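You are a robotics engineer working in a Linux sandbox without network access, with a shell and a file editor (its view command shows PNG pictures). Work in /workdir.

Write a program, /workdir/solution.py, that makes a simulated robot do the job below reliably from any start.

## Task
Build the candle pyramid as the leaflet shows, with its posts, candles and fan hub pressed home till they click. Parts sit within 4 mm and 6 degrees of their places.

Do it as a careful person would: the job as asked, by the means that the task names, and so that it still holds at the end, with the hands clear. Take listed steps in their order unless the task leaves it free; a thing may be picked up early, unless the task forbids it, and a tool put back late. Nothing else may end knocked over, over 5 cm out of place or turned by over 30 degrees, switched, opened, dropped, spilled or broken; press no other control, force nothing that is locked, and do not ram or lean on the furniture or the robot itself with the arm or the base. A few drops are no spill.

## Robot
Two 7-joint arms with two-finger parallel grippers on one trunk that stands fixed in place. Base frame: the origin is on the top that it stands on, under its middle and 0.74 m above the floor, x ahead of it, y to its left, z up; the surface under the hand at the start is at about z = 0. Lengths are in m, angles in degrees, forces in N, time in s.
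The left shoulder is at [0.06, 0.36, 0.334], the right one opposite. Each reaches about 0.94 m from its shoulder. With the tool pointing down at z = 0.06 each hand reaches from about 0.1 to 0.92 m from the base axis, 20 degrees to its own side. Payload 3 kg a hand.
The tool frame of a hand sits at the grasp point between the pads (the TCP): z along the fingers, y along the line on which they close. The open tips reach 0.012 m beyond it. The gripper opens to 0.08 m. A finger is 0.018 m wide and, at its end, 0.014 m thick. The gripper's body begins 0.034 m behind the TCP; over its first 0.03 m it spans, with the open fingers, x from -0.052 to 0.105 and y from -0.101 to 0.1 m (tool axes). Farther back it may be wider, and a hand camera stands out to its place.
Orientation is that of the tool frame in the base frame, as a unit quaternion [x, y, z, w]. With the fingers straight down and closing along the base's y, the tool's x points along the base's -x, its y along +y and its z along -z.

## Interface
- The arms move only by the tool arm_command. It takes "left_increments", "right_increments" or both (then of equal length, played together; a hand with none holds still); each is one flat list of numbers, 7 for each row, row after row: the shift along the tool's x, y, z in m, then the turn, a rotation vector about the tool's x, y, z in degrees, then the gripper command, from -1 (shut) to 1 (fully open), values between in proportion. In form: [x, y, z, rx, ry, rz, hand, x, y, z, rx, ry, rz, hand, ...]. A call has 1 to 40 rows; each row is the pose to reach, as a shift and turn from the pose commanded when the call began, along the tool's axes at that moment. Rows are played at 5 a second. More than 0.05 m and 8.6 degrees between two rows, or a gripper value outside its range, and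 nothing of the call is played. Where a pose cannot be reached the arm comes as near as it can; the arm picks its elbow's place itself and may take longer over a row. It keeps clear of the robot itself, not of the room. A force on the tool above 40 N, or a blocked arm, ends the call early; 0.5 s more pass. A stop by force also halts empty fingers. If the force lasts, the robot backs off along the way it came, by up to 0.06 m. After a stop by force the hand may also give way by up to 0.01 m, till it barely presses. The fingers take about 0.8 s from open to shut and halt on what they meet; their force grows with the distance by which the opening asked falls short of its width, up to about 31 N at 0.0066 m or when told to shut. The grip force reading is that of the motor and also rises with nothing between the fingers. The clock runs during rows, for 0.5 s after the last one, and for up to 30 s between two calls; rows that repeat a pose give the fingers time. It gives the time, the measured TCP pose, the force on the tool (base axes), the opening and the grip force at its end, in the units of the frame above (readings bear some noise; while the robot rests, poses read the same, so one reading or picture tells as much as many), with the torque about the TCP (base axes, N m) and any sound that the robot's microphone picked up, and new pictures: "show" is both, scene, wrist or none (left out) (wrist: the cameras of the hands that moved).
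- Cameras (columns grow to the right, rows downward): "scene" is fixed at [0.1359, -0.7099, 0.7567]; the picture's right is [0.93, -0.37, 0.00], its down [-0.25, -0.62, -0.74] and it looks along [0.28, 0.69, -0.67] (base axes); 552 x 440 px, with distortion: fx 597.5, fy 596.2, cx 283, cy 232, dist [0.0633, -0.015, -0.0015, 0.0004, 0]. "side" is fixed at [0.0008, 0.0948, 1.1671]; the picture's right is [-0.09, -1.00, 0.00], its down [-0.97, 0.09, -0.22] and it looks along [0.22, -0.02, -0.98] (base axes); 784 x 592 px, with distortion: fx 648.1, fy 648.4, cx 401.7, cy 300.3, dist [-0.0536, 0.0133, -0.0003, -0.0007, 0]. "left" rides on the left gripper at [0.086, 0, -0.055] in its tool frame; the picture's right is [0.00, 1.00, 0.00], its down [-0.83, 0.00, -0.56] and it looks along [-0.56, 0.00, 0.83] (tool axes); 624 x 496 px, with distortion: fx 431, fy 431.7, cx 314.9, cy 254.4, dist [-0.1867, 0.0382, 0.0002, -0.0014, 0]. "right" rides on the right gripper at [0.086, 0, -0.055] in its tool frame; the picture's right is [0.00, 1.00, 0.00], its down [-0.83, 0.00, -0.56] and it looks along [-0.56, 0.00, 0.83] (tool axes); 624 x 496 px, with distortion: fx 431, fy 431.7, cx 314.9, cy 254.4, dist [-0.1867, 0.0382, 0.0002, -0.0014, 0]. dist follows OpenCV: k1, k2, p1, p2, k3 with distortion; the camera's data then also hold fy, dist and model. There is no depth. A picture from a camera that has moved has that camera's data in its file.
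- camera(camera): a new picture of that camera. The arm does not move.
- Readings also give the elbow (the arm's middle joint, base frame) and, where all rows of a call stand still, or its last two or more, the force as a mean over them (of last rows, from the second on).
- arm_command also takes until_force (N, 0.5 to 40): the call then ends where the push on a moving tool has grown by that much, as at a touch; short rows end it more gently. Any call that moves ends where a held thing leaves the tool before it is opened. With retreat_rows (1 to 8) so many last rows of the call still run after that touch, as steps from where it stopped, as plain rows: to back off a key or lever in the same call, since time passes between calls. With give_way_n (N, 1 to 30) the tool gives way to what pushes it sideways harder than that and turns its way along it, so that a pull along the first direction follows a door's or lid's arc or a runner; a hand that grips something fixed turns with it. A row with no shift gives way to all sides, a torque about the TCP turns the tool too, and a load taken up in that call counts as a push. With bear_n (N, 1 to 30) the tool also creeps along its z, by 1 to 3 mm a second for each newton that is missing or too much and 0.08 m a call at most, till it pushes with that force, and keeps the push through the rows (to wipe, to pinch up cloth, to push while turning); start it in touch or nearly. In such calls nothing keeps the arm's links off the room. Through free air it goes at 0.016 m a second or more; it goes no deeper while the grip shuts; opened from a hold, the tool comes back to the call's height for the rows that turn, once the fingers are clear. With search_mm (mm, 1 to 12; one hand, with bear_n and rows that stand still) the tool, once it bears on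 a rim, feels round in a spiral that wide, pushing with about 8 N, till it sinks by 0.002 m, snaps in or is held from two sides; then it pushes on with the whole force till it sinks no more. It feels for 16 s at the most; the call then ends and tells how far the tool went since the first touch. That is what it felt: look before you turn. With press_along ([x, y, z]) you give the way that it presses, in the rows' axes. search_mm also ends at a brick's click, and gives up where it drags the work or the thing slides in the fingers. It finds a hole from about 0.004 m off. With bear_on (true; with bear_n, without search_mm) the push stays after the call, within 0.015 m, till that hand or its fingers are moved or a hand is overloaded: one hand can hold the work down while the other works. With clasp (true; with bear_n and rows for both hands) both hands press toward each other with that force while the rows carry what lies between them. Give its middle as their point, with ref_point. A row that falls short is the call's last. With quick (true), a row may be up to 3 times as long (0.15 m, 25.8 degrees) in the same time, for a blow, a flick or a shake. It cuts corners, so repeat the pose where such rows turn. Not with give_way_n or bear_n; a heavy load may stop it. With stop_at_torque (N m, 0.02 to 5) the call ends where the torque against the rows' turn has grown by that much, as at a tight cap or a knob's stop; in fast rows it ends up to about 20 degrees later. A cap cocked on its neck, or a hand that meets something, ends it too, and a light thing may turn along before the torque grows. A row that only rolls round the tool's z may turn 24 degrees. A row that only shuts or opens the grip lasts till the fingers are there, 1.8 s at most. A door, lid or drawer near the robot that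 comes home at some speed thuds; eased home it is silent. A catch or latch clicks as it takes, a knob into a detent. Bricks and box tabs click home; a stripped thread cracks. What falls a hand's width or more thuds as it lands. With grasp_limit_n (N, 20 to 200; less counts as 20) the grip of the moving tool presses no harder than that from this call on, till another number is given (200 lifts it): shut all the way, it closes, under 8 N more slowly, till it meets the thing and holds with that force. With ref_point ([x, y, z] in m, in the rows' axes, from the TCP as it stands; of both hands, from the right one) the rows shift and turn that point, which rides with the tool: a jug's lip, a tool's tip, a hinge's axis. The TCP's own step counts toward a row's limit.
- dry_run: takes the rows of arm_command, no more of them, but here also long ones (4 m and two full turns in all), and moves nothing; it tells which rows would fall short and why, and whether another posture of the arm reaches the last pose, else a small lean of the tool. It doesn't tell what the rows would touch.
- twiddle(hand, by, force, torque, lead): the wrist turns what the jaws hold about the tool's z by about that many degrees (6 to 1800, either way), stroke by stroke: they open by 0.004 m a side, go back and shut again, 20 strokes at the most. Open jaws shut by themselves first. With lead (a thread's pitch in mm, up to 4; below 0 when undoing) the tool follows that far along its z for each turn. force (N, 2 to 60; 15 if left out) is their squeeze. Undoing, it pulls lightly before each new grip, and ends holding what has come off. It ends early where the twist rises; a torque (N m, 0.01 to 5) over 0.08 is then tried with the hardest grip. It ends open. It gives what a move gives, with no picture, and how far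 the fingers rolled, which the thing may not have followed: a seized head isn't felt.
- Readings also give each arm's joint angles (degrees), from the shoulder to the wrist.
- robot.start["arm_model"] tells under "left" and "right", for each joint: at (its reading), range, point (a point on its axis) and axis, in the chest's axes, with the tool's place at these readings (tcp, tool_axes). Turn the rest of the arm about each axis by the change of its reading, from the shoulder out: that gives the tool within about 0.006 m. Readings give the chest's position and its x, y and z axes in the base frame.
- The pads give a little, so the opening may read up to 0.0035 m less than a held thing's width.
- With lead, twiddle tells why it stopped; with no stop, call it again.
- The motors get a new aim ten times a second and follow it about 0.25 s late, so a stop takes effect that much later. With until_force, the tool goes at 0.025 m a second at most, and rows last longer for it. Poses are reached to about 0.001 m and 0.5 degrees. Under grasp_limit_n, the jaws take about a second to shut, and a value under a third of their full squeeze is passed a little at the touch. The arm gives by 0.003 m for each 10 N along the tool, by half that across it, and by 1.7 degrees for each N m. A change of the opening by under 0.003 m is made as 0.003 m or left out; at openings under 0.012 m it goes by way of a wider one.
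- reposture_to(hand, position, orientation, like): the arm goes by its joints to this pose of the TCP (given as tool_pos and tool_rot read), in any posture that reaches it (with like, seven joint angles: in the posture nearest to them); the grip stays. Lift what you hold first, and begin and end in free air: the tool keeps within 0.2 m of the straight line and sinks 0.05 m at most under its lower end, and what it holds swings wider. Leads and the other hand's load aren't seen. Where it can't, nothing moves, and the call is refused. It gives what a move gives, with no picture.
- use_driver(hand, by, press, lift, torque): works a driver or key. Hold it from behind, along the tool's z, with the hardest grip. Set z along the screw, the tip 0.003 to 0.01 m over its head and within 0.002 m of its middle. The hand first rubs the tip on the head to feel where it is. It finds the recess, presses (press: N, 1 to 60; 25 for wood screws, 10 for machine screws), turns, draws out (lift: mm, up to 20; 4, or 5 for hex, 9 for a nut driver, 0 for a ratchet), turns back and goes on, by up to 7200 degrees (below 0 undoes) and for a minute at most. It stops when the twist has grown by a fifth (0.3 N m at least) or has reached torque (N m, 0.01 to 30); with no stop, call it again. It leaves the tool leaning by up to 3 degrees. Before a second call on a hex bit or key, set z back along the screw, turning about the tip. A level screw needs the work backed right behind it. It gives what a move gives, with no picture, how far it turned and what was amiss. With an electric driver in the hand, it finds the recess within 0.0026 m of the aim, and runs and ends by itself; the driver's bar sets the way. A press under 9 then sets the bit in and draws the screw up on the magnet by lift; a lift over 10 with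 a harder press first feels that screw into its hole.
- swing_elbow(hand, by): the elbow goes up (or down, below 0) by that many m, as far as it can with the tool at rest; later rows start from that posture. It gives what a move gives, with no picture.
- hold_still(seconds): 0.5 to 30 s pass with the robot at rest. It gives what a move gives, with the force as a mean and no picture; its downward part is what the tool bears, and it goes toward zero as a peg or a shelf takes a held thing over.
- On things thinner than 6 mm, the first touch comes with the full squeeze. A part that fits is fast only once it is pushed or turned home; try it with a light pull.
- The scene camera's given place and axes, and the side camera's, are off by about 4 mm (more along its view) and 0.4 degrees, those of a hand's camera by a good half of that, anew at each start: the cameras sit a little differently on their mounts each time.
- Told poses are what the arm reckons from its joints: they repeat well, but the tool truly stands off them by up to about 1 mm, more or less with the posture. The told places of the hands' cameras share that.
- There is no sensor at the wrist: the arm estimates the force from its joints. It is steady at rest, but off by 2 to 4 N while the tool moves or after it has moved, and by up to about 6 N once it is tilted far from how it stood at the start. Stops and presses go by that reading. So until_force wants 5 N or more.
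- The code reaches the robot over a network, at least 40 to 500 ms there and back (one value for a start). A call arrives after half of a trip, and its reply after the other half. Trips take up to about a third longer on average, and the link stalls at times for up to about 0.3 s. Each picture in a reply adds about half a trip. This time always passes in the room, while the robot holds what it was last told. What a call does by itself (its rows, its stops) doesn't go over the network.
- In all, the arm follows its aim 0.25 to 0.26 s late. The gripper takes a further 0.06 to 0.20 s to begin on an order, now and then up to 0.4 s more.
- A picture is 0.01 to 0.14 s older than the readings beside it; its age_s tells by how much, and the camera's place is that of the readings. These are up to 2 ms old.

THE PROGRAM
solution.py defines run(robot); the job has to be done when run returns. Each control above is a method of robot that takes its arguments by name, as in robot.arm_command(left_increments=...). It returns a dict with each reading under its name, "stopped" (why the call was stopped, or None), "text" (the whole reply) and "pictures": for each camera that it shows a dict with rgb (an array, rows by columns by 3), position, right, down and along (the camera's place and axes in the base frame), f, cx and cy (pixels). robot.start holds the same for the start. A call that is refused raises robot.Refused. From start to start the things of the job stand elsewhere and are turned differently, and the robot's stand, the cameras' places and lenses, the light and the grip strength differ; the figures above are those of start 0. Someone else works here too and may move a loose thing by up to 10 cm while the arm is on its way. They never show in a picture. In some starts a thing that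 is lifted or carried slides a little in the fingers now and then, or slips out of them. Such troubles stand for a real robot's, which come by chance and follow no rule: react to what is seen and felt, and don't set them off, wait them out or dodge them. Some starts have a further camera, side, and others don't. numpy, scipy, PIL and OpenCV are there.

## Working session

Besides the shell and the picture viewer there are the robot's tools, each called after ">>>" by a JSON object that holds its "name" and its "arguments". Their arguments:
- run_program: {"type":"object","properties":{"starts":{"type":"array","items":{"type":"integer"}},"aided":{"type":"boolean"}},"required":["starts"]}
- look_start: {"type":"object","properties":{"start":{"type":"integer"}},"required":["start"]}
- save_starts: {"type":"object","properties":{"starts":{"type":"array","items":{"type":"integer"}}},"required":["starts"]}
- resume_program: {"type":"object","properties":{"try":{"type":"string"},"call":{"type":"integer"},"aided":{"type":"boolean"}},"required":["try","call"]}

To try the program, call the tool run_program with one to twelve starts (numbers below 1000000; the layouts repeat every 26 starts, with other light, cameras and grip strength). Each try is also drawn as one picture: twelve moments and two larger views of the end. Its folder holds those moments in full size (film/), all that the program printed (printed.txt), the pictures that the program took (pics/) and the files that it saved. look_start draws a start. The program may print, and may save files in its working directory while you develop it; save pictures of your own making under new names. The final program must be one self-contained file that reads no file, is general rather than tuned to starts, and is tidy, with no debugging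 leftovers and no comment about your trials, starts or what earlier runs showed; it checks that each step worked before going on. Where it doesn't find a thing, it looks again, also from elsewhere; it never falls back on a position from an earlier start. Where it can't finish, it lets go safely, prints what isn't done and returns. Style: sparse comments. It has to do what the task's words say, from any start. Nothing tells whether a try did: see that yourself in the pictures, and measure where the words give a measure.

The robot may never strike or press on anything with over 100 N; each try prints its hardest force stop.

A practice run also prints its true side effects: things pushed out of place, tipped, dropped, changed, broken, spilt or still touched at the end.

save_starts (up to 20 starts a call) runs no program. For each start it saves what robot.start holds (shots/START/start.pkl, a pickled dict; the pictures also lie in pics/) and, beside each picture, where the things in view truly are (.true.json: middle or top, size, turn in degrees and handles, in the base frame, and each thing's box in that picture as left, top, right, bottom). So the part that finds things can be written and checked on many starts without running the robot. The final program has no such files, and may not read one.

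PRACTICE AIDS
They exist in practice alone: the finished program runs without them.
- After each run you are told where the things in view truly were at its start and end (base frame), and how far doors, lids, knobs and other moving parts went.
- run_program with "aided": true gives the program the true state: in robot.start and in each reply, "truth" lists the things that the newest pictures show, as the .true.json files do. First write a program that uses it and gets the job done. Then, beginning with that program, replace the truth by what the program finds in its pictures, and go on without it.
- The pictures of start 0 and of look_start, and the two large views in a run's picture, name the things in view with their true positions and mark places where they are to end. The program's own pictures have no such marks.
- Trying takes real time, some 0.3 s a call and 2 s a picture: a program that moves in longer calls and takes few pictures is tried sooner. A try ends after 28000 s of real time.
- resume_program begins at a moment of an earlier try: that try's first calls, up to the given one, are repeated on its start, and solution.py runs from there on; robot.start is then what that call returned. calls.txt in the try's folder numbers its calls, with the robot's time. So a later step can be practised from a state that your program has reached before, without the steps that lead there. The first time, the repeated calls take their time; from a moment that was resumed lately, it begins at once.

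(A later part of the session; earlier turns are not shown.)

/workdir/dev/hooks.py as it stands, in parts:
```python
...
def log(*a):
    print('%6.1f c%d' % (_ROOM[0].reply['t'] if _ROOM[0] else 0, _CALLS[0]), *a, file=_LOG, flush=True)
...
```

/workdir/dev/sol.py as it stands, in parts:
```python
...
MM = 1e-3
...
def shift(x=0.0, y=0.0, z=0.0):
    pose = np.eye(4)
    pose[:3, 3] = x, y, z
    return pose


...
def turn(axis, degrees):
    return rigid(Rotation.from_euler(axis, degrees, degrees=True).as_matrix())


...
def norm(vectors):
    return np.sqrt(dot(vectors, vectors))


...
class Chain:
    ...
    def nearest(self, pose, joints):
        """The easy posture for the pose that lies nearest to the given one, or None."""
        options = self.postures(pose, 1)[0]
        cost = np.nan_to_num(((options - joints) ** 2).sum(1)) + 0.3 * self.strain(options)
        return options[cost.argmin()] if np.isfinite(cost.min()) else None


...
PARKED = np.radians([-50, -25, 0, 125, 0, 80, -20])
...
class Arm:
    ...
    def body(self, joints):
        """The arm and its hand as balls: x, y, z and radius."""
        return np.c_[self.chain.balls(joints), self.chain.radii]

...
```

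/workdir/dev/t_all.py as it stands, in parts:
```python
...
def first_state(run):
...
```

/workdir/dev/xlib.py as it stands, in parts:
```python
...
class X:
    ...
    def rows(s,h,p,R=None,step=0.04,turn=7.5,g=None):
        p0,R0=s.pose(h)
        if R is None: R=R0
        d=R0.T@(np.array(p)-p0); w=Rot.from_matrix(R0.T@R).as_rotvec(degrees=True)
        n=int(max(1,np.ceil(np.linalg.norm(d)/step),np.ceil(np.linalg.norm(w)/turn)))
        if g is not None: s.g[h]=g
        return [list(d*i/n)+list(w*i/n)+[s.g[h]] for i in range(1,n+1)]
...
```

```bash
cd /workdir/dev; cat > t_self.py <<'E'
from t_all import *
import re
def pose_of(p,a): return shift(*np.array(p)*MM)@turn('ZYX',a)
room=first_state('028_start202'); rows=[]
for f in sorted(sum((glob.glob(f'/workdir/runs/{r}_*/log.txt') for r in sys.argv[1:]),[])):
    L=open(f).read().splitlines()
    for i,l in enumerate(L):
        if 'TAKE' not in l: continue
        kind,hand=l.split('TAKE ')[1].split()[:2]
        g=[np.array(x.split(),float) for x in re.findall(r'\[([^\]]*)\]',l)]
        ct=res=q=None; ev=''
        for m in L[i+1:i+25]:
            if 'snap ' in m and ' q [' in m and not ct: q=np.array(re.findall(r'\[([^\]]*)\]',m)[-1].split(),float)
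            if '_there '+kind in m: ct=m
            if ' ! ' in m and ct: ev+='F'
            if 'hold '+kind in m or 'SETBACK' in m: res=m; break
        if not ct or not res or 'REJ' in ct: continue
        p=[np.array(x.split(),float) for x in re.findall(r'\[([^\]]*)\]',ct)][-2:]
        tool=pose_of(*p)@pose_of(*g[:2]); arm=room.arms[hand=='right']; c=arm.chain
        qq=c.nearest(tool,np.radians(q))
        if qq is None: continue
        B=arm.body(qq); best=(9,)
        for a in room.arms:
            I=a.body(qq if a is arm else PARKED)
            for j in np.flatnonzero(c.links<=2):
                d=norm(B[:,:3]-I[j,:3])-B[:,3]-I[j,3]; d[c.links<5]=9; k=d.argmin()
                best=min(best,(d[k],'own' if a is arm else 'oth',int(j),int(c.links[k]),int(k),tuple(((B[k,:3]-a.chain.points[1]*(1,1,0))*1000).round().tolist())))
        if best[0]<0.06 or 'not reached' in res: rows.append((round(best[0]*1000),best[1:],f.split('/')[-2],l.split()[0],kind,ev,'NOT' if 'not reached' in res else 'ok',np.degrees(qq).round().astype(int).tolist()))
for r in sorted(rows): print(*r)
E
python t_self.py 022 024 025 027 028
```

```text
5 ('own', 4, 7, 30, (118.0, -34.0, 107.0)) 022_start120 1868.0 vane  NOT [-13, 18, -5, 163, -142, -5, 6]
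14 ('oth', 0, 7, 28, (-30.0, -135.0, 113.0)) 022_start120 1631.8 vane  ok [39, 45, 44, 128, -65, 26, -63]
14 ('oth', 0, 7, 28, (-13.0, -137.0, 115.0)) 022_start120 1203.3 vane  NOT [40, 44, 42, 128, -71, 21, -45]
14 ('oth', 0, 7, 28, (-13.0, -137.0, 115.0)) 022_start120 1379.9 vane  NOT [41, 43, 41, 129, -69, 20, -46]
14 ('oth', 0, 7, 28, (-13.0, -137.0, 115.0)) 022_start120 1509.7 vane  NOT [41, 43, 41, 129, -69, 20, -46]
14 ('oth', 8, 5, 24, (141.0, -108.0, 260.0)) 027_start169 529.6 candle  ok [44, 63, 38, 82, -14, 30, -56]
22 ('own', 4, 7, 28, (132.0, -45.0, 110.0)) 022_start120 2212.5 vane  ok [-13, 20, 27, 162, 135, -9, -73]
23 ('oth', 1, 7, 30, (26.0, 151.0, 108.0)) 022_start114 534.8 hub  NOT [45, 42, 29, 120, -62, 16, -142]
23 ('own', 4, 7, 28, (139.0, 28.0, 99.0)) 022_start127 1271.3 vane  ok [37, 21, -20, 163, 145, -3, 17]
25 ('oth', 1, 7, 30, (110.0, 112.0, 85.0)) 028_start206 1154.5 vane  ok [47, 53, 26, 102, -52, 13, -190]
26 ('oth', 4, 7, 30, (143.0, 20.0, 110.0)) 028_start206 1373.8 vane  ok [46, 54, 31, 93, -26, 44, -135]
26 ('own', 4, 7, 28, (141.0, -32.0, 100.0)) 028_start183 1187.9 vane  ok [-5, 26, -6, 157, -145, -17, -193]
28 ('oth', 1, 7, 28, (87.0, 123.0, 111.0)) 027_start177 1427.4 vane  ok [46, 48, 30, 114, 5, 6, -34]
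28 ('oth', 4, 7, 30, (144.0, -17.0, 112.0)) 028_start183 1123.4 vane F NOT [43, 60, 38, 89, -33, 43, -110]
28 ('oth', 4, 7, 30, (145.0, -17.0, 112.0)) 028_start183 1051.7 vane F NOT [43, 60, 39, 89, -33, 43, -110]
28 ('oth', 5, 7, 28, (142.0, 31.0, 118.0)) 027_start177 1336.6 vane  NOT [46, 54, 30, 93, 5, 48, 24]
28 ('own', 1, 7, 28, (67.0, 145.0, 101.0)) 025_start133 231.3 vane  ok [31, 24, 41, 170, 87, -23, 62]
30 ('own', 4, 7, 29, (140.0, -48.0, 103.0)) 028_start202 1133.9 vane  NOT [-42, 20, 1, 165, -147, -5, -59]
30 ('own', 4, 7, 29, (140.0, -48.0, 103.0)) 028_start202 1286.7 vane  NOT [-41, 20, 0, 166, -146, -5, -60]
30 ('own', 5, 7, 31, (127.0, -21.0, 130.0)) 028_start202 1384.1 vane  ok [-73, 22, 42, 167, -25, 46, 29]
31 ('oth', 8, 5, 24, (190.0, -95.0, 361.0)) 027_start169 241.7 post  ok [46, 53, 32, 74, -12, 58, -85]
32 ('own', 5, 7, 31, (111.0, -68.0, 125.0)) 028_start201 1256.7 vane  ok [-14, 19, -10, 165, 5, 46, -11]
33 ('oth', 1, 7, 28, (26.0, 165.0, 103.0)) 028_start202 835.0 vane  ok [44, 41, 30, 122, -56, 19, 32]
33 ('oth', 1, 7, 29, (122.0, 105.0, 91.0)) 027_start177 2102.1 vane  NOT [48, 49, 30, 109, -22, 22, -49]
33 ('oth', 8, 5, 24, (172.0, -137.0, 352.0)) 022_start127 393.9 post  ok [40, 49, 38, 85, -33, 58, -4]
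34 ('oth', 0, 7, 29, (6.0, -169.0, 103.0)) 027_start166 1244.8 vane  ok [47, 44, 36, 124, -54, 18, 33]
34 ('oth', 8, 6, 26, (147.0, -157.0, 326.0)) 028_start201 364.6 post  ok [41, 26, 35, 120, -22, 41, -31]
35 ('oth', 4, 7, 28, (153.0, 9.0, 106.0)) 028_start206 1283.1 vane  NOT [48, 53, 30, 94, -30, 42, 65]
35 ('oth', 8, 5, 24, (191.0, -110.0, 351.0)) 024_start78 484.9 post  ok [46, 51, 30, 76, -27, 60, -43]
36 ('oth', 8, 5, 24, (191.0, -110.0, 351.0)) 022_start104 345.2 post  ok [46, 51, 30, 76, -27, 60, -43]
37 ('oth', 1, 7, 28, (129.0, 87.0, 105.0)) 025_start133 1867.6 vane  ok [47, 55, 30, 92, -34, 39, -20]
37 ('oth', 5, 7, 30, (137.0, -75.0, 150.0)) 022_start127 653.7 candle  ok [47, 46, 27, 102, -30, 25, -1]
37 ('oth', 8, 5, 24, (145.0, -149.0, 266.0)) 027_start169 473.1 candle  ok [40, 55, 37, 96, -5, 23, -63]
37 ('own', 4, 7, 29, (155.0, -18.0, 98.0)) 028_start202 1185.4 vane  NOT [13, 26, 5, 162, 141, -14, 68]
38 ('oth', 1, 7, 30, (69.0, 149.0, 115.0)) 022_start127 1047.6 vane  ok [42, 44, 33, 115, -26, 28, -184]
38 ('oth', 8, 6, 26, (187.0, -113.0, 327.0)) 022_start120 321.1 post  ok [47, 32, 28, 108, -20, 45, -49]
38 ('own', 0, 7, 30, (122.0, -100.0, 108.0)) 028_start202 1088.2 vane  NOT [-30, 26, 30, 162, 136, -15, 72]
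38 ('own', 0, 7, 30, (123.0, -100.0, 107.0)) 028_start202 1040.3 vane  NOT [-30, 26, 31, 162, 136, -16, 72]
38 ('own', 0, 7, 30, (123.0, -100.0, 108.0)) 028_start202 1236.5 vane  NOT [10, 26, -35, 162, -137, -16, -39]
38 ('own', 4, 7, 29, (156.0, -18.0, 98.0)) 028_start202 1335.2 vane  NOT [11, 26, 7, 161, 140, -14, 69]
39 ('oth', 4, 7, 28, (153.0, 37.0, 94.0)) 027_start169 974.1 vane  ok [53, 59, 24, 82, -37, 33, -10]
41 ('oth', 8, 6, 25, (148.0, -158.0, 294.0)) 025_start137 601.2 candle  ok [46, 34, 29, 119, -28, 34, 2]
41 ('oth', 8, 7, 29, (142.0, -154.0, 263.0)) 025_start151 108.4 turntable  ok [44, 19, 32, 124, 6, 32, -63]
42 ('oth', 8, 6, 25, (159.0, -150.0, 294.0)) 027_start166 640.9 candle  ok [43, 36, 31, 116, -31, 36, -55]
42 ('own', 4, 7, 30, (159.0, 27.0, 103.0)) 027_start177 1141.9 vane  ok [-36, 23, 19, 157, -140, -4, 37]
43 ('oth', 8, 5, 24, (113.0, -192.0, 351.0)) 025_start137 359.3 post  ok [42, 35, 33, 105, -24, 47, -65]
43 ('oth', 8, 5, 24, (207.0, -89.0, 346.0)) 024_start78 544.0 post  ok [48, 55, 28, 70, -12, 50, -53]
43 ('oth', 8, 7, 29, (144.0, -156.0, 263.0)) 027_start177 141.9 turntable  ok [44, 19, 32, 124, 6, 32, -63]
43 ('own', 10, 5, 21, (109.0, 180.0, 300.0)) 025_start137 233.1 vane  ok [-5, 29, 56, 158, -73, 34, -162]
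44 ('oth', 8, 5, 24, (126.0, -173.0, 269.0)) 028_start199 710.7 candle  ok [41, 50, 35, 99, -24, 32, -45]
44 ('oth', 8, 7, 29, (94.0, -183.0, 262.0)) 028_start196 243.3 turntable  ok [29, 17, 50, 133, -22, 22, 1]
44 ('oth', 8, 7, 29, (106.0, -179.0, 262.0)) 028_start196 153.7 turntable F ok [30, 18, 49, 131, -5, 26, -42]
45 ('oth', 5, 7, 28, (139.0, 83.0, 116.0)) 028_start196 1115.9 vane  ok [44, 54, 31, 94, -19, 40, -15]
45 ('oth', 8, 5, 24, (208.0, -90.0, 345.0)) 022_start104 398.4 post  ok [47, 56, 29, 70, -14, 50, -52]
46 ('oth', 8, 5, 24, (130.0, -188.0, 352.0)) 027_start166 367.8 post  ok [37, 39, 39, 102, -31, 51, -90]
46 ('own', 1, 7, 28, (131.0, 102.0, 109.0)) 022_start114 211.3 vane  ok [48, 20, 5, 156, 134, -10, -20]
46 ('own', 1, 7, 28, (131.0, 103.0, 107.0)) 027_start166 211.2 vane  ok [49, 20, 4, 156, 134, -9, -20]
46 ('own', 4, 7, 30, (162.0, 16.0, 111.0)) 027_start177 1195.6 vane  ok [0, 25, -13, 154, -131, -18, 24]
46 ('own', 10, 5, 21, (198.0, -1.0, 309.0)) 028_start201 1024.2 vane  ok [-46, 11, 24, 171, -23, 16, 66]
47 ('oth', 5, 7, 30, (163.0, -33.0, 140.0)) 024_start78 1064.4 candle  ok [48, 55, 26, 91, -24, 12, -12]
47 ('oth', 8, 5, 24, (133.0, -184.0, 369.0)) 028_start201 414.0 post  ok [38, 33, 35, 113, 20, 37, -99]
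47 ('oth', 10, 6, 25, (85.0, 177.0, 253.0)) 028_start201 774.5 hub  ok [46, 38, 31, 123, -41, 30, -6]
47 ('own', 5, 7, 28, (165.0, 16.0, 123.0)) 028_start202 895.9 vane  ok [-3, 16, 26, 159, 127, -11, -23]
49 ('oth', 5, 7, 30, (118.0, -120.0, 140.0)) 027_start166 586.9 candle  ok [39, 49, 37, 109, -8, 12, -51]
50 ('oth', 8, 5, 24, (132.0, -179.0, 272.0)) 027_start169 405.6 candle  ok [44, 46, 30, 102, -16, 30, -50]
51 ('oth', 1, 7, 30, (101.0, 143.0, 116.0)) 028_start199 1065.4 vane  ok [40, 48, 35, 104, -26, 51, -187]
51 ('oth', 1, 7, 31, (123.0, 94.0, 97.0)) 022_start104 1023.3 vane F ok [45, 52, 29, 95, -29, 43, 82]
51 ('oth', 8, 5, 24, (161.0, -173.0, 352.0)) 022_start127 278.4 post  ok [46, 36, 24, 99, -19, 49, -72]
51 ('oth', 8, 6, 25, (178.0, -139.0, 286.0)) 022_start120 582.4 candle  ok [45, 40, 30, 113, -13, 26, -55]
52 ('oth', 1, 7, 31, (124.0, 95.0, 97.0)) 024_start78 1526.8 vane  ok [46, 52, 28, 95, -28, 42, 81]
52 ('oth', 8, 5, 24, (126.0, -188.0, 281.0)) 022_start127 507.8 candle  ok [45, 43, 29, 102, -29, 43, -1]
52 ('oth', 8, 5, 24, (193.0, -136.0, 363.0)) 027_start169 174.2 post  ok [42, 44, 30, 89, -7, 52, -89]
52 ('oth', 8, 5, 24, (194.0, -132.0, 368.0)) 027_start166 417.8 post  ok [44, 42, 27, 94, 17, 46, -97]
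52 ('oth', 8, 7, 29, (186.0, -116.0, 255.0)) 025_start133 325.7 turntable  ok [34, 31, 40, 112, 17, 38, -90]
53 ('oth', 8, 5, 24, (125.0, -198.0, 350.0)) 028_start199 258.6 post  ok [41, 34, 33, 106, -24, 47, -73]
53 ('oth', 8, 5, 24, (152.0, -172.0, 278.0)) 024_start78 751.8 candle  ok [44, 47, 30, 95, -31, 46, -66]
53 ('oth', 8, 6, 27, (156.0, -174.0, 333.0)) 028_start183 142.5 turntable  ok [45, 17, 30, 123, -12, 43, -54]
54 ('oth', 1, 7, 28, (43.0, 183.0, 108.0)) 027_start166 760.1 hub  ok [49, 41, 26, 122, -28, 11, -21]
54 ('oth', 8, 5, 24, (153.0, -172.0, 277.0)) 022_start104 502.6 candle  ok [44, 47, 30, 96, -31, 45, -66]
54 ('oth', 8, 5, 24, (211.0, -112.0, 330.0)) 028_start206 338.3 post  ok [50, 50, 20, 78, -12, 41, -23]
54 ('oth', 8, 6, 26, (172.0, -160.0, 326.0)) 022_start120 248.2 post  ok [43, 25, 30, 119, -19, 41, -79]
54 ('own', 0, 7, 30, (95.0, -151.0, 117.0)) 028_start194 1391.7 vane  ok [-3, 23, 45, 161, 139, -6, 14]
56 ('oth', 8, 5, 24, (188.0, -152.0, 351.0)) 024_start78 319.7 post  ok [47, 41, 23, 91, -19, 52, -17]
56 ('oth', 8, 5, 24, (189.0, -153.0, 351.0)) 022_start104 283.9 post  ok [47, 41, 23, 91, -19, 52, -17]
57 ('oth', 1, 7, 29, (114.0, 145.0, 108.0)) 027_start166 717.0 hub F NOT [45, 42, 31, 119, -16, 21, -63]
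57 ('oth', 8, 5, 24, (147.0, -167.0, 253.0)) 024_start78 1001.2 candle  ok [47, 49, 26, 95, -25, 28, -10]
57 ('oth', 8, 5, 24, (148.0, -166.0, 253.0)) 022_start104 574.8 candle  ok [47, 49, 25, 95, -25, 28, -10]
57 ('oth', 8, 5, 24, (166.0, -144.0, 245.0)) 027_start161 861.0 vane  ok [46, 56, 29, 86, -31, 57, -173]
57 ('oth', 8, 5, 24, (171.0, -140.0, 249.0)) 028_start188 803.1 vane  ok [50, 53, 23, 86, -25, 44, -18]
57 ('oth', 8, 5, 24, (189.0, -153.0, 351.0)) 027_start177 198.0 post  ok [46, 41, 23, 91, -19, 52, -74]
57 ('oth', 10, 5, 21, (162.0, 137.0, 244.0)) 025_start133 1779.8 vane  ok [54, 67, 25, 67, -29, 39, -38]
58 ('oth', 8, 5, 24, (97.0, -204.0, 274.0)) 028_start199 636.5 candle  ok [48, 39, 26, 113, -6, 23, -56]
58 ('oth', 8, 5, 24, (201.0, -131.0, 373.0)) 022_start120 382.2 post  ok [41, 44, 32, 91, 10, 54, -105]
58 ('own', 5, 7, 30, (171.0, -44.0, 122.0)) 028_start202 964.0 vane  ok [7, 18, -30, 158, -127, -13, 8]
59 ('oth', 8, 5, 24, (163.0, -142.0, 237.0)) 028_start206 541.6 candle  ok [49, 55, 25, 83, -38, 33, 29]
60 ('oth', 8, 5, 24, (155.0, -178.0, 279.0)) 028_start196 605.3 candle  ok [47, 44, 24, 98, -25, 43, 16]
60 ('own', 8, 7, 31, (114.0, -111.0, 292.0)) 028_start206 153.8 turntable  ok [24, -21, 16, 165, 8, 81, -1]
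147 ('own', 12, 5, 19, (292.0, -98.0, 409.0)) 027_start177 1725.9 vane F NOT [3, 22, 8, 146, -18, 16, 11]
174 ('oth', 10, 5, 21, (290.0, 200.0, 288.0)) 022_start104 1117.6 vane F NOT [46, 54, 11, 83, 1, 48, -113]
176 ('oth', 10, 6, 25, (303.0, 147.0, 232.0)) 022_start104 1186.2 vane F NOT [48, 49, 11, 95, -52, 30, -63]
181 ('oth', 10, 5, 24, (258.0, 221.0, 206.0)) 022_start104 1151.0 vane F NOT [45, 50, 12, 96, -23, 25, -91]
```

```bash
cd /workdir && ls src dev runs | head -100 && wc -l src/*.py
```

```text
dev:
around.sh
ba.py
drop.py
e1.py
e2.py
e3.py
e4.py
e5.py
e6.py
e7.py
e8.py
e9.py
ed.py
hooks.py
lg.sh
lint.py
mem.sh
mkres.py
mont.py
offs.py
optpost.py
optshape.py
prof.py
rect.py
res.py
rooms
sol.py
src_022
src_025
src_027
src_028
st.py
t1.py
t12.py
t12b.py
t2.py
t21.py
t_all.py
t_base.py
t_hold.py
t_plan.py
t_ref.py
t_relay.py
t_seat.py
t_self.py
t_survey.py
t_sv.py
t_vs.py
t_why.py
t_x2.py
t_x3.py
tmp_a.py
top.py
tri.py
vballs.py
vchart.py
vf.py
vi.py
viz.py
x0.py
x1.py
x2.py
x4.py
xlib.py

runs:
003_start0
004_start6
005_start8
006_start8
007_start8
008_start8
009_start0
010_start28
010_start30
010_start35
010_start36
010_start38
010_start42
010_start44
010_start46
010_start49
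011_start27
011_start56
012_start27
012_start8
013_start27
013_start8
014_start27
015_start53
015_start54
015_start57
015_start63
015_start68
015_start72
016_start78
016_start80
016_start87
016_start88
   208 src/a_geom.py
   111 src/b_shapes.py
   257 src/c_vision.py
   120 src/d_search.py
   108 src/e_chain.py
   119 src/f_room.py
   218 src/g_arm.py
   145 src/h_survey.py
   363 src/i_plan.py
   161 src/j_see.py
   266 src/k_work.py
  2076 total
```

```bash
cd /workdir && cat build.py && cat src/a_geom.py src/b_shapes.py
```

```text
import glob,sys
src=''.join(open(f).read() for f in sorted(glob.glob('/workdir/src/*.py')))
open('/workdir/dev/sol.py','w').write(src)
extra=''.join('\n\n'+open(f).read() for f in sys.argv[1:] if f!='-n')
if '-n' not in sys.argv: open('/workdir/solution.py','w').write(src+extra)
"""Builds the candle pyramid: turntable, posts, bridge, candles, hub and vanes, in the leaflet's order."""
import contextlib
import heapq
import itertools
from dataclasses import dataclass, field
from functools import cached_property, lru_cache

import cv2
import numpy as np
from scipy import ndimage
from scipy.optimize import linear_sum_assignment
from scipy.spatial import ConvexHull, cKDTree
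from scipy.spatial.transform import Rotation

MM = 1e-3
HANDS = ("left", "right")
UP = np.array([0.0, 0.0, 1.0])


class Setback(Exception):
    """A step did not work out; it may be tried again."""


# ---------------------------------------------------------------- rigid motions

def shift(x=0.0, y=0.0, z=0.0):
    pose = np.eye(4)
    pose[:3, 3] = x, y, z
    return pose


def rigid(rotation, position=(0, 0, 0)):
    pose = shift(*position)
    pose[:3, :3] = rotation
    return pose


def turn(axis, degrees):
    return rigid(Rotation.from_euler(axis, degrees, degrees=True).as_matrix())


def from_twist(twist):
    return rigid(Rotation.from_rotvec(twist[3:]).as_matrix(), twist[:3])


def to_twist(pose):
    return np.r_[pose[:3, 3], Rotation.from_matrix(pose[:3, :3]).as_rotvec()]


def inv(pose):
    return np.linalg.inv(pose)


def apply(pose, points):
    return np.asarray(points) @ pose[:3, :3].T + pose[:3, 3]


def dot(a, b):
    return np.einsum("...i,...i", a, b)


def norm(vectors):
    return np.sqrt(dot(vectors, vectors))


def unit(vectors):
    vectors = np.asarray(vectors, float)
    return vectors / np.maximum(norm(vectors), 1e-12)[..., None]


def apart(a, b):
    """Distance in metres and angle in degrees between two poses."""
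    twist = to_twist(inv(a) @ b)
    return norm(twist[:3]), np.degrees(norm(twist[3:]))


def tilt_of(pose):
    return np.degrees(np.arccos(np.clip(pose[2, 2], -1, 1)))


def bearing(vector):
    return np.degrees(np.arctan2(vector[1], vector[0]))


def righted(pose, pivot=(0, 0, 0)):
    """The pose after the least turn about one of its own points that sets its z upright."""
    axis = unit(np.cross(pose[:3, 2], UP)) * np.radians(tilt_of(pose))
    rotation = Rotation.from_rotvec(axis).as_matrix() @ pose[:3, :3]
    return rigid(rotation, apply(pose, pivot) - rotation @ np.asarray(pivot, float))


# ---------------------------------------------------------------- shapes

def circle(radius, sides, x=0.0, y=0.0, phase=0.0):
    angles = np.radians(phase) + np.arange(sides) * 2 * np.pi / sides
    return np.c_[x + radius * np.cos(angles), y + radius * np.sin(angles)]


def level(outline, z):
    return np.c_[outline, np.full(len(outline), float(z))]


def oblong(x0, x1, y0, y1):
    return np.array([(x0, y0), (x1, y0), (x1, y1), (x0, y1)], float)


class Shape:
    """A body drawn in millimetres: edges for fitting, convex solids for hiding, a skin for clearance."""

    def __init__(self, spacing=1.5, grain=3.0):
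        self.spacing, self.grain = spacing * MM, grain * MM
        self.edge_rows, self.hulls, self.skin_rows = [], [], []

    def edge(self, a, b, normal_a, normal_b, paint):
        count = max(1, round(norm(b - a) / self.spacing))
        for k in range(count):
            point = a + (b - a) * (k + 0.5) / count
            self.edge_rows.append(np.r_[point, (b - a) / count, normal_a, normal_b, PAINTS.index(paint)])

    def cover(self, a, b, c, d, paint):
        along, across = (np.linspace(0, 1, 2 + int(max(norm(p - q), norm(r - s)) / self.grain * 1.5))
                         for p, q, r, s in ((a, b, c, d), (a, d, b, c)))
        s, t = (grid.reshape(-1, 1) for grid in np.meshgrid(along, across))
        self.skin_rows.append(level((a + s * (b - a)) * (1 - t) + (d + s * (c - d)) * t, PAINTS.index(paint)))

    def loft(self, rings, paint):
        rings = np.array(rings) * MM
        closed = np.concatenate([rings[:1] * 0 + rings[0].mean(0), rings, rings[:1] * 0 + rings[-1].mean(0)])
        after = np.roll(closed, -1, axis=1)
        normals = unit(np.cross(after[1:] - closed[:-1], closed[1:] - after[:-1]))
        for i, j in np.ndindex(normals.shape[:2]):
            self.cover(closed[i, j], after[i, j], after[i + 1, j], closed[i + 1, j], paint)
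            if i > 0:
                self.edge(closed[i, j], after[i, j], normals[i - 1, j], normals[i, j], paint)
            if 0 < i < len(normals) - 1 and normals[i, j - 1] @ normals[i, j] < 0.9999:
                self.edge(closed[i, j], closed[i + 1, j], normals[i, j - 1], normals[i, j], paint)
        for low, high in zip(rings, rings[1:]):
            if norm(low.mean(0) - high.mean(0)) > 1e-6:
                self.hulls.append(np.r_[low, high])
        return self

    def lathe(self, profile, paint, sides=20, x=0.0, y=0.0):
        return self.loft([level(circle(r, sides, x, y), z) for r, z in profile], paint)

    def prism(self, outline, z0, z1, paint, pose=np.eye(4)):
        return self.loft([apply(pose, level(outline, z)) for z in (z0, z1)], paint)

    def mark(self, outline, z, paint):
        """A patch of another colour on an upward face, such as the mouth of a hole."""
        ring = level(outline, z) * MM
        self.skin_rows.append(level(0.75 * ring + 0.25 * ring.mean(0), PAINTS.index(paint)))
        for a, b in zip(ring, np.roll(ring, -1, axis=0)):
            self.edge(a, b, UP, unit(np.cross(b - a, UP)) * 1e-3 - UP, paint)
        return self

    def join(self, other, pose):
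        rows, turned = np.array(other.edge_rows), pose[:3, :3].T
        self.edge_rows += list(np.c_[apply(pose, rows[:, :3]), rows[:, 3:12] @ np.kron(np.eye(3), turned), rows[:, 12]])
        self.hulls += [apply(pose, hull) for hull in other.hulls]
        return self

    @cached_property
    def edges(self):
        rows = np.array(self.edge_rows)
        return rows[:, 0:3], rows[:, 3:6], rows[:, 6:9], rows[:, 9:12], rows[:, 12].astype(int)

    @cached_property
    def planes(self):
        solids = [np.unique(ConvexHull(points).equations.round(6), axis=0) for points in self.hulls]
        return np.vstack(solids), np.cumsum([0] + [len(solid) for solid in solids[:-1]])

    @cached_property
    def corners(self):
        return np.vstack(self.hulls)

    @cached_property
    def middle(self):
        return (self.corners.min(0) + self.corners.max(0)) / 2

    @cached_property
    def radius(self):
        return norm(self.corners - self.middle).max()

    @cached_property
    def skin(self):
        points = np.r_[self.corners, np.vstack(self.skin_rows)[:, :3]]
        return points[np.unique(np.floor(points / self.grain), axis=0, return_index=True)[1]]

    @cached_property
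    def painted(self):
        """Points of the skin that have a telling colour, as x, y, z and paint; small patches are well represented."""
        rows = np.vstack(self.skin_rows)
        rows = rows[rows[:, 3] < PAINTS.index("table")]
        rows = rows[np.unique(np.floor(rows / self.grain), axis=0, return_index=True)[1]]
        share = np.bincount(rows[:, 3].astype(int))[rows[:, 3].astype(int)] ** -0.6
        return rows[np.argsort(np.random.default_rng(0).exponential(size=len(rows)) / share)]

    def hides(self, eye, points, swell):
        """Which lines of sight from the eye to the points pass through the body, grown by swell."""
        hidden = shaded(np.r_[self.middle, self.radius + swell][None], eye, points)
        if hidden.any():
            planes, starts = self.planes
            slope = (points[hidden] - eye) @ planes[:, :3].T + 1e-12
            passage = (swell - planes[:, :3] @ eye - planes[:, 3]) / slope
            enter = np.maximum.reduceat(np.where(slope < 0, passage, 0), starts, axis=1)
            leave = np.minimum.reduceat(np.where(slope > 0, passage, 1), starts, axis=1)
            hidden[hidden] = (np.maximum(enter, 0) < np.minimum(leave, 1)).any(1)
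        return hidden


# log(red / green) and log(green / blue) of each material less those of the table, and their spreads
COLOURS = {"pine": (0.135, 0.21, 0.04, 0.07), "walnut": (0.265, 0.1, 0.055, 0.065), "red": (0.64, -0.08, 0.2, 0.09),
           "green": (-0.42, 0.1, 0.16, 0.14), "white": (-0.025, -0.1, 0.018, 0.035), "brass": (0.1, 0.56, 0.08, 0.13),
           "table": (0, 0, 0.015, 0.022), "shade": (0.04, 0.075, 0.018, 0.03), "floor": (0.025, -0.055, 0.013, 0.025)}
PAINTS = (*COLOURS, "dark", "any")
POST_HOLES = circle(60, 3, phase=90)
CANDLE_HOLES = circle(82, 3, phase=30)
HUB_HEIGHT = 0.1895
HUB_SLOTS = [turn("z", 60 * k) @ shift(23 * MM, 0, 18 * MM) for k in range(6)]
HOLDER_SLOTS = [turn("z", side) @ shift(18 * MM, y * MM, 24 * MM) for side in (90, -90) for y in (-70, 0, 70)]
STORES = {"post": ("rack", [shift(x, 0, 0.01) for x in (-0.05, 0, 0.05)]), "vane": ("holder", HOLDER_SLOTS),
          "candle": ("rack", [shift(x, -0.05, 0.01) for x in (-0.05, 0, 0.05)]),
          "turntable": ("rack", [shift(0, 0.08, 0.004)])}


def base_shape():
    shape = Shape(2.5, 6).lathe([(100.6, 0), (101.7, 3.5), (101.7, 18.3), (100.9, 20.7), (99.5, 22)], "walnut", 80)
    for x, y in POST_HOLES:
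        shape.mark(circle(5, 24, x, y), 22, "dark")
    for x, y in CANDLE_HOLES:
        shape.mark(circle(8.3, 32, x, y), 22.4, "dark").mark(circle(16.1, 48, x, y), 22.4, "brass")
    return shape.mark(circle(4.3, 16), 22.3, "dark").mark(circle(8, 24), 22.3, "any")


def turntable_shape():
    shape = Shape().lathe([(2.2, 0), (3, 1), (3, 22)], "any", 12).lathe([(44, 22), (44, 26)], "white", 64)
    shape.lathe([(6.5, 26), (6.5, 124)], "walnut", 16).lathe([(2.9, 124), (2.9, 198.5), (2, 200)], "any", 12)
    for x, y in circle(28, 3):
        shape.lathe([(11.5, 32), (1.5, 86)], "green", 12, x, y)
    return shape


def post_shape():
    return Shape().lathe([(2.8, 0), (4, 1.2), (4, 12), (7.9, 12), (7.9, 24.5), (5.4, 28), (7.8, 34), (6.5, 42.5),
                          (6.5, 107.5), (7.8, 115), (5.4, 120), (7.9, 125), (7.9, 137), (3, 137), (3, 147.3),
                          (1.8, 148.8)], "pine", 16)


def candle_shape():
    return Shape().lathe([(5.8, 0), (7, 1.5), (7, 68.5), (2, 78)], "red", 16).lathe([(0.8, 78), (0.8, 82.5)], "any", 6)


def bridge_shape():
    shape = Shape().prism(circle(17, 12), 8, 22, "walnut").mark(circle(3.8, 20), 20.3, "dark")
    arm = np.array([(0, -12), (65.5, -9.7), (70.5, -6), (70.5, 6), (65.5, 9.7), (0, 12)])
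    for x, y in POST_HOLES:
        shape.prism(arm, 0, 8, "walnut", turn("z", bearing((x, y)))).mark(circle(3.5, 16, x, y), 6.8, "any")
    return shape


def hub_shape():
    shape = Shape().prism(circle(35.8, 6, phase=30), 0, 18, "red")
    for k in range(6):
        shape.mark(apply(turn("z", 60 * k), level(oblong(19.9, 26.1, -3.1, 3.1), 0))[:, :2], 17.1, "dark")
    return shape.lathe([(7, 18), (7, 37.7), (3.2, 42), (4.9, 47), (1.1, 54)], "any", 16)


def vane_shape():
    shape = Shape(1.0, 2).prism(oblong(-5, 9.9, -6, 6), 0, 15, "pine")
    shape.prism(oblong(-2.9, 2.9, -2.9, 2.9), -11.5, 0, "pine")
    angles = np.radians(np.linspace(0, 103, 7))
    half = np.r_[np.c_[80 + 12 * np.cos(angles), 11.5 + 12 * np.sin(angles)], [(9.9, 5.4)]]
    shape.spacing = 2 * MM
    return shape.prism(np.r_[half[::-1] * (1, -1), half], -1.3, 1.3, "pine", shift(z=8) @ turn("x", 30))


def rack_shape():
    return Shape(4, 6).prism(oblong(-74, 74, -74, 124), 0, 22, "pine").mark(circle(3.6, 16, 0, 80), 22, "dark")


def holder_shape():
    shape = Shape(3, 4).prism(oblong(-95, 95, -28, 28), 0, 24, "pine")
    for slot in HOLDER_SLOTS:
        shape.mark(oblong(-2.9, 2.9, -2.9, 2.9) + slot[:2, 3] / MM, 24, "dark")
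    return shape


def leaflet_shape():
    return Shape(8, 10).loft([level(oblong(-212, 212, y, y + 2), z) for y, z in ((0, 3), (150, 260))], "white")


def mast_shape():
    shape = Shape(50, 8).lathe([(50, 0), (50, 80)], "any").prism(oblong(-110, 75, -24, 24), 80, 110, "any")
    return shape.loft([level(circle(23, 12, x), z) for x, z in ((0, 110), (-165, 900))], "any")


SHAPES = {"base": base_shape(), "turntable": turntable_shape(), "post": post_shape(), "candle": candle_shape(),
          "bridge": bridge_shape(), "hub": hub_shape(), "vane": vane_shape(), "rack": rack_shape(),
          "holder": holder_shape(), "leaflet": leaflet_shape(), "mast": mast_shape()}
# the hand as the robot keeps it clear of itself, in balls (x, y, z, radius), and the room that it leaves round them
PALM = np.array([(0, y, -0.08, 0.055) for y in (-0.07, 0, 0.07)] + [(0.085, 0, -0.066, 0.035)])
BERTH = 0.02


def hand_boxes(opening):
    """The hand's half on the tool's +y side as boxes (x0, x1, y0, y1, z0, z1) in millimetres, the finger first."""
    gap = opening / 2 / MM
    return np.array([(-8.8, 8.8, gap, gap + 14.5, -23, 11.5), (-10.5, 10.5, gap + 4, gap + 30, -34, -23),
                     (-21, 21, -101, 101, -110, -34), (-52, -20, -17, 17, -82, -43), (73, 113, -22, 22, -85, -46),
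                     (20, 90, -12, 12, -102, -64), (-47, 47, -88, 88, -160, -108)])


@lru_cache(maxsize=None)
def fingers_shape(millimetres):
    shape = Shape(50, 4)
    for (x0, x1, y0, y1, z0, z1), side in itertools.product(hand_boxes(millimetres * MM)[:2], (0, 180)):
        shape.loft([apply(turn("z", side), level(oblong(x0 - k, x1 + k, y0, y1 + 8 * k), z))
                    for z, k in ((z0, 2), (z1, 0))], "any")
    return shape
```

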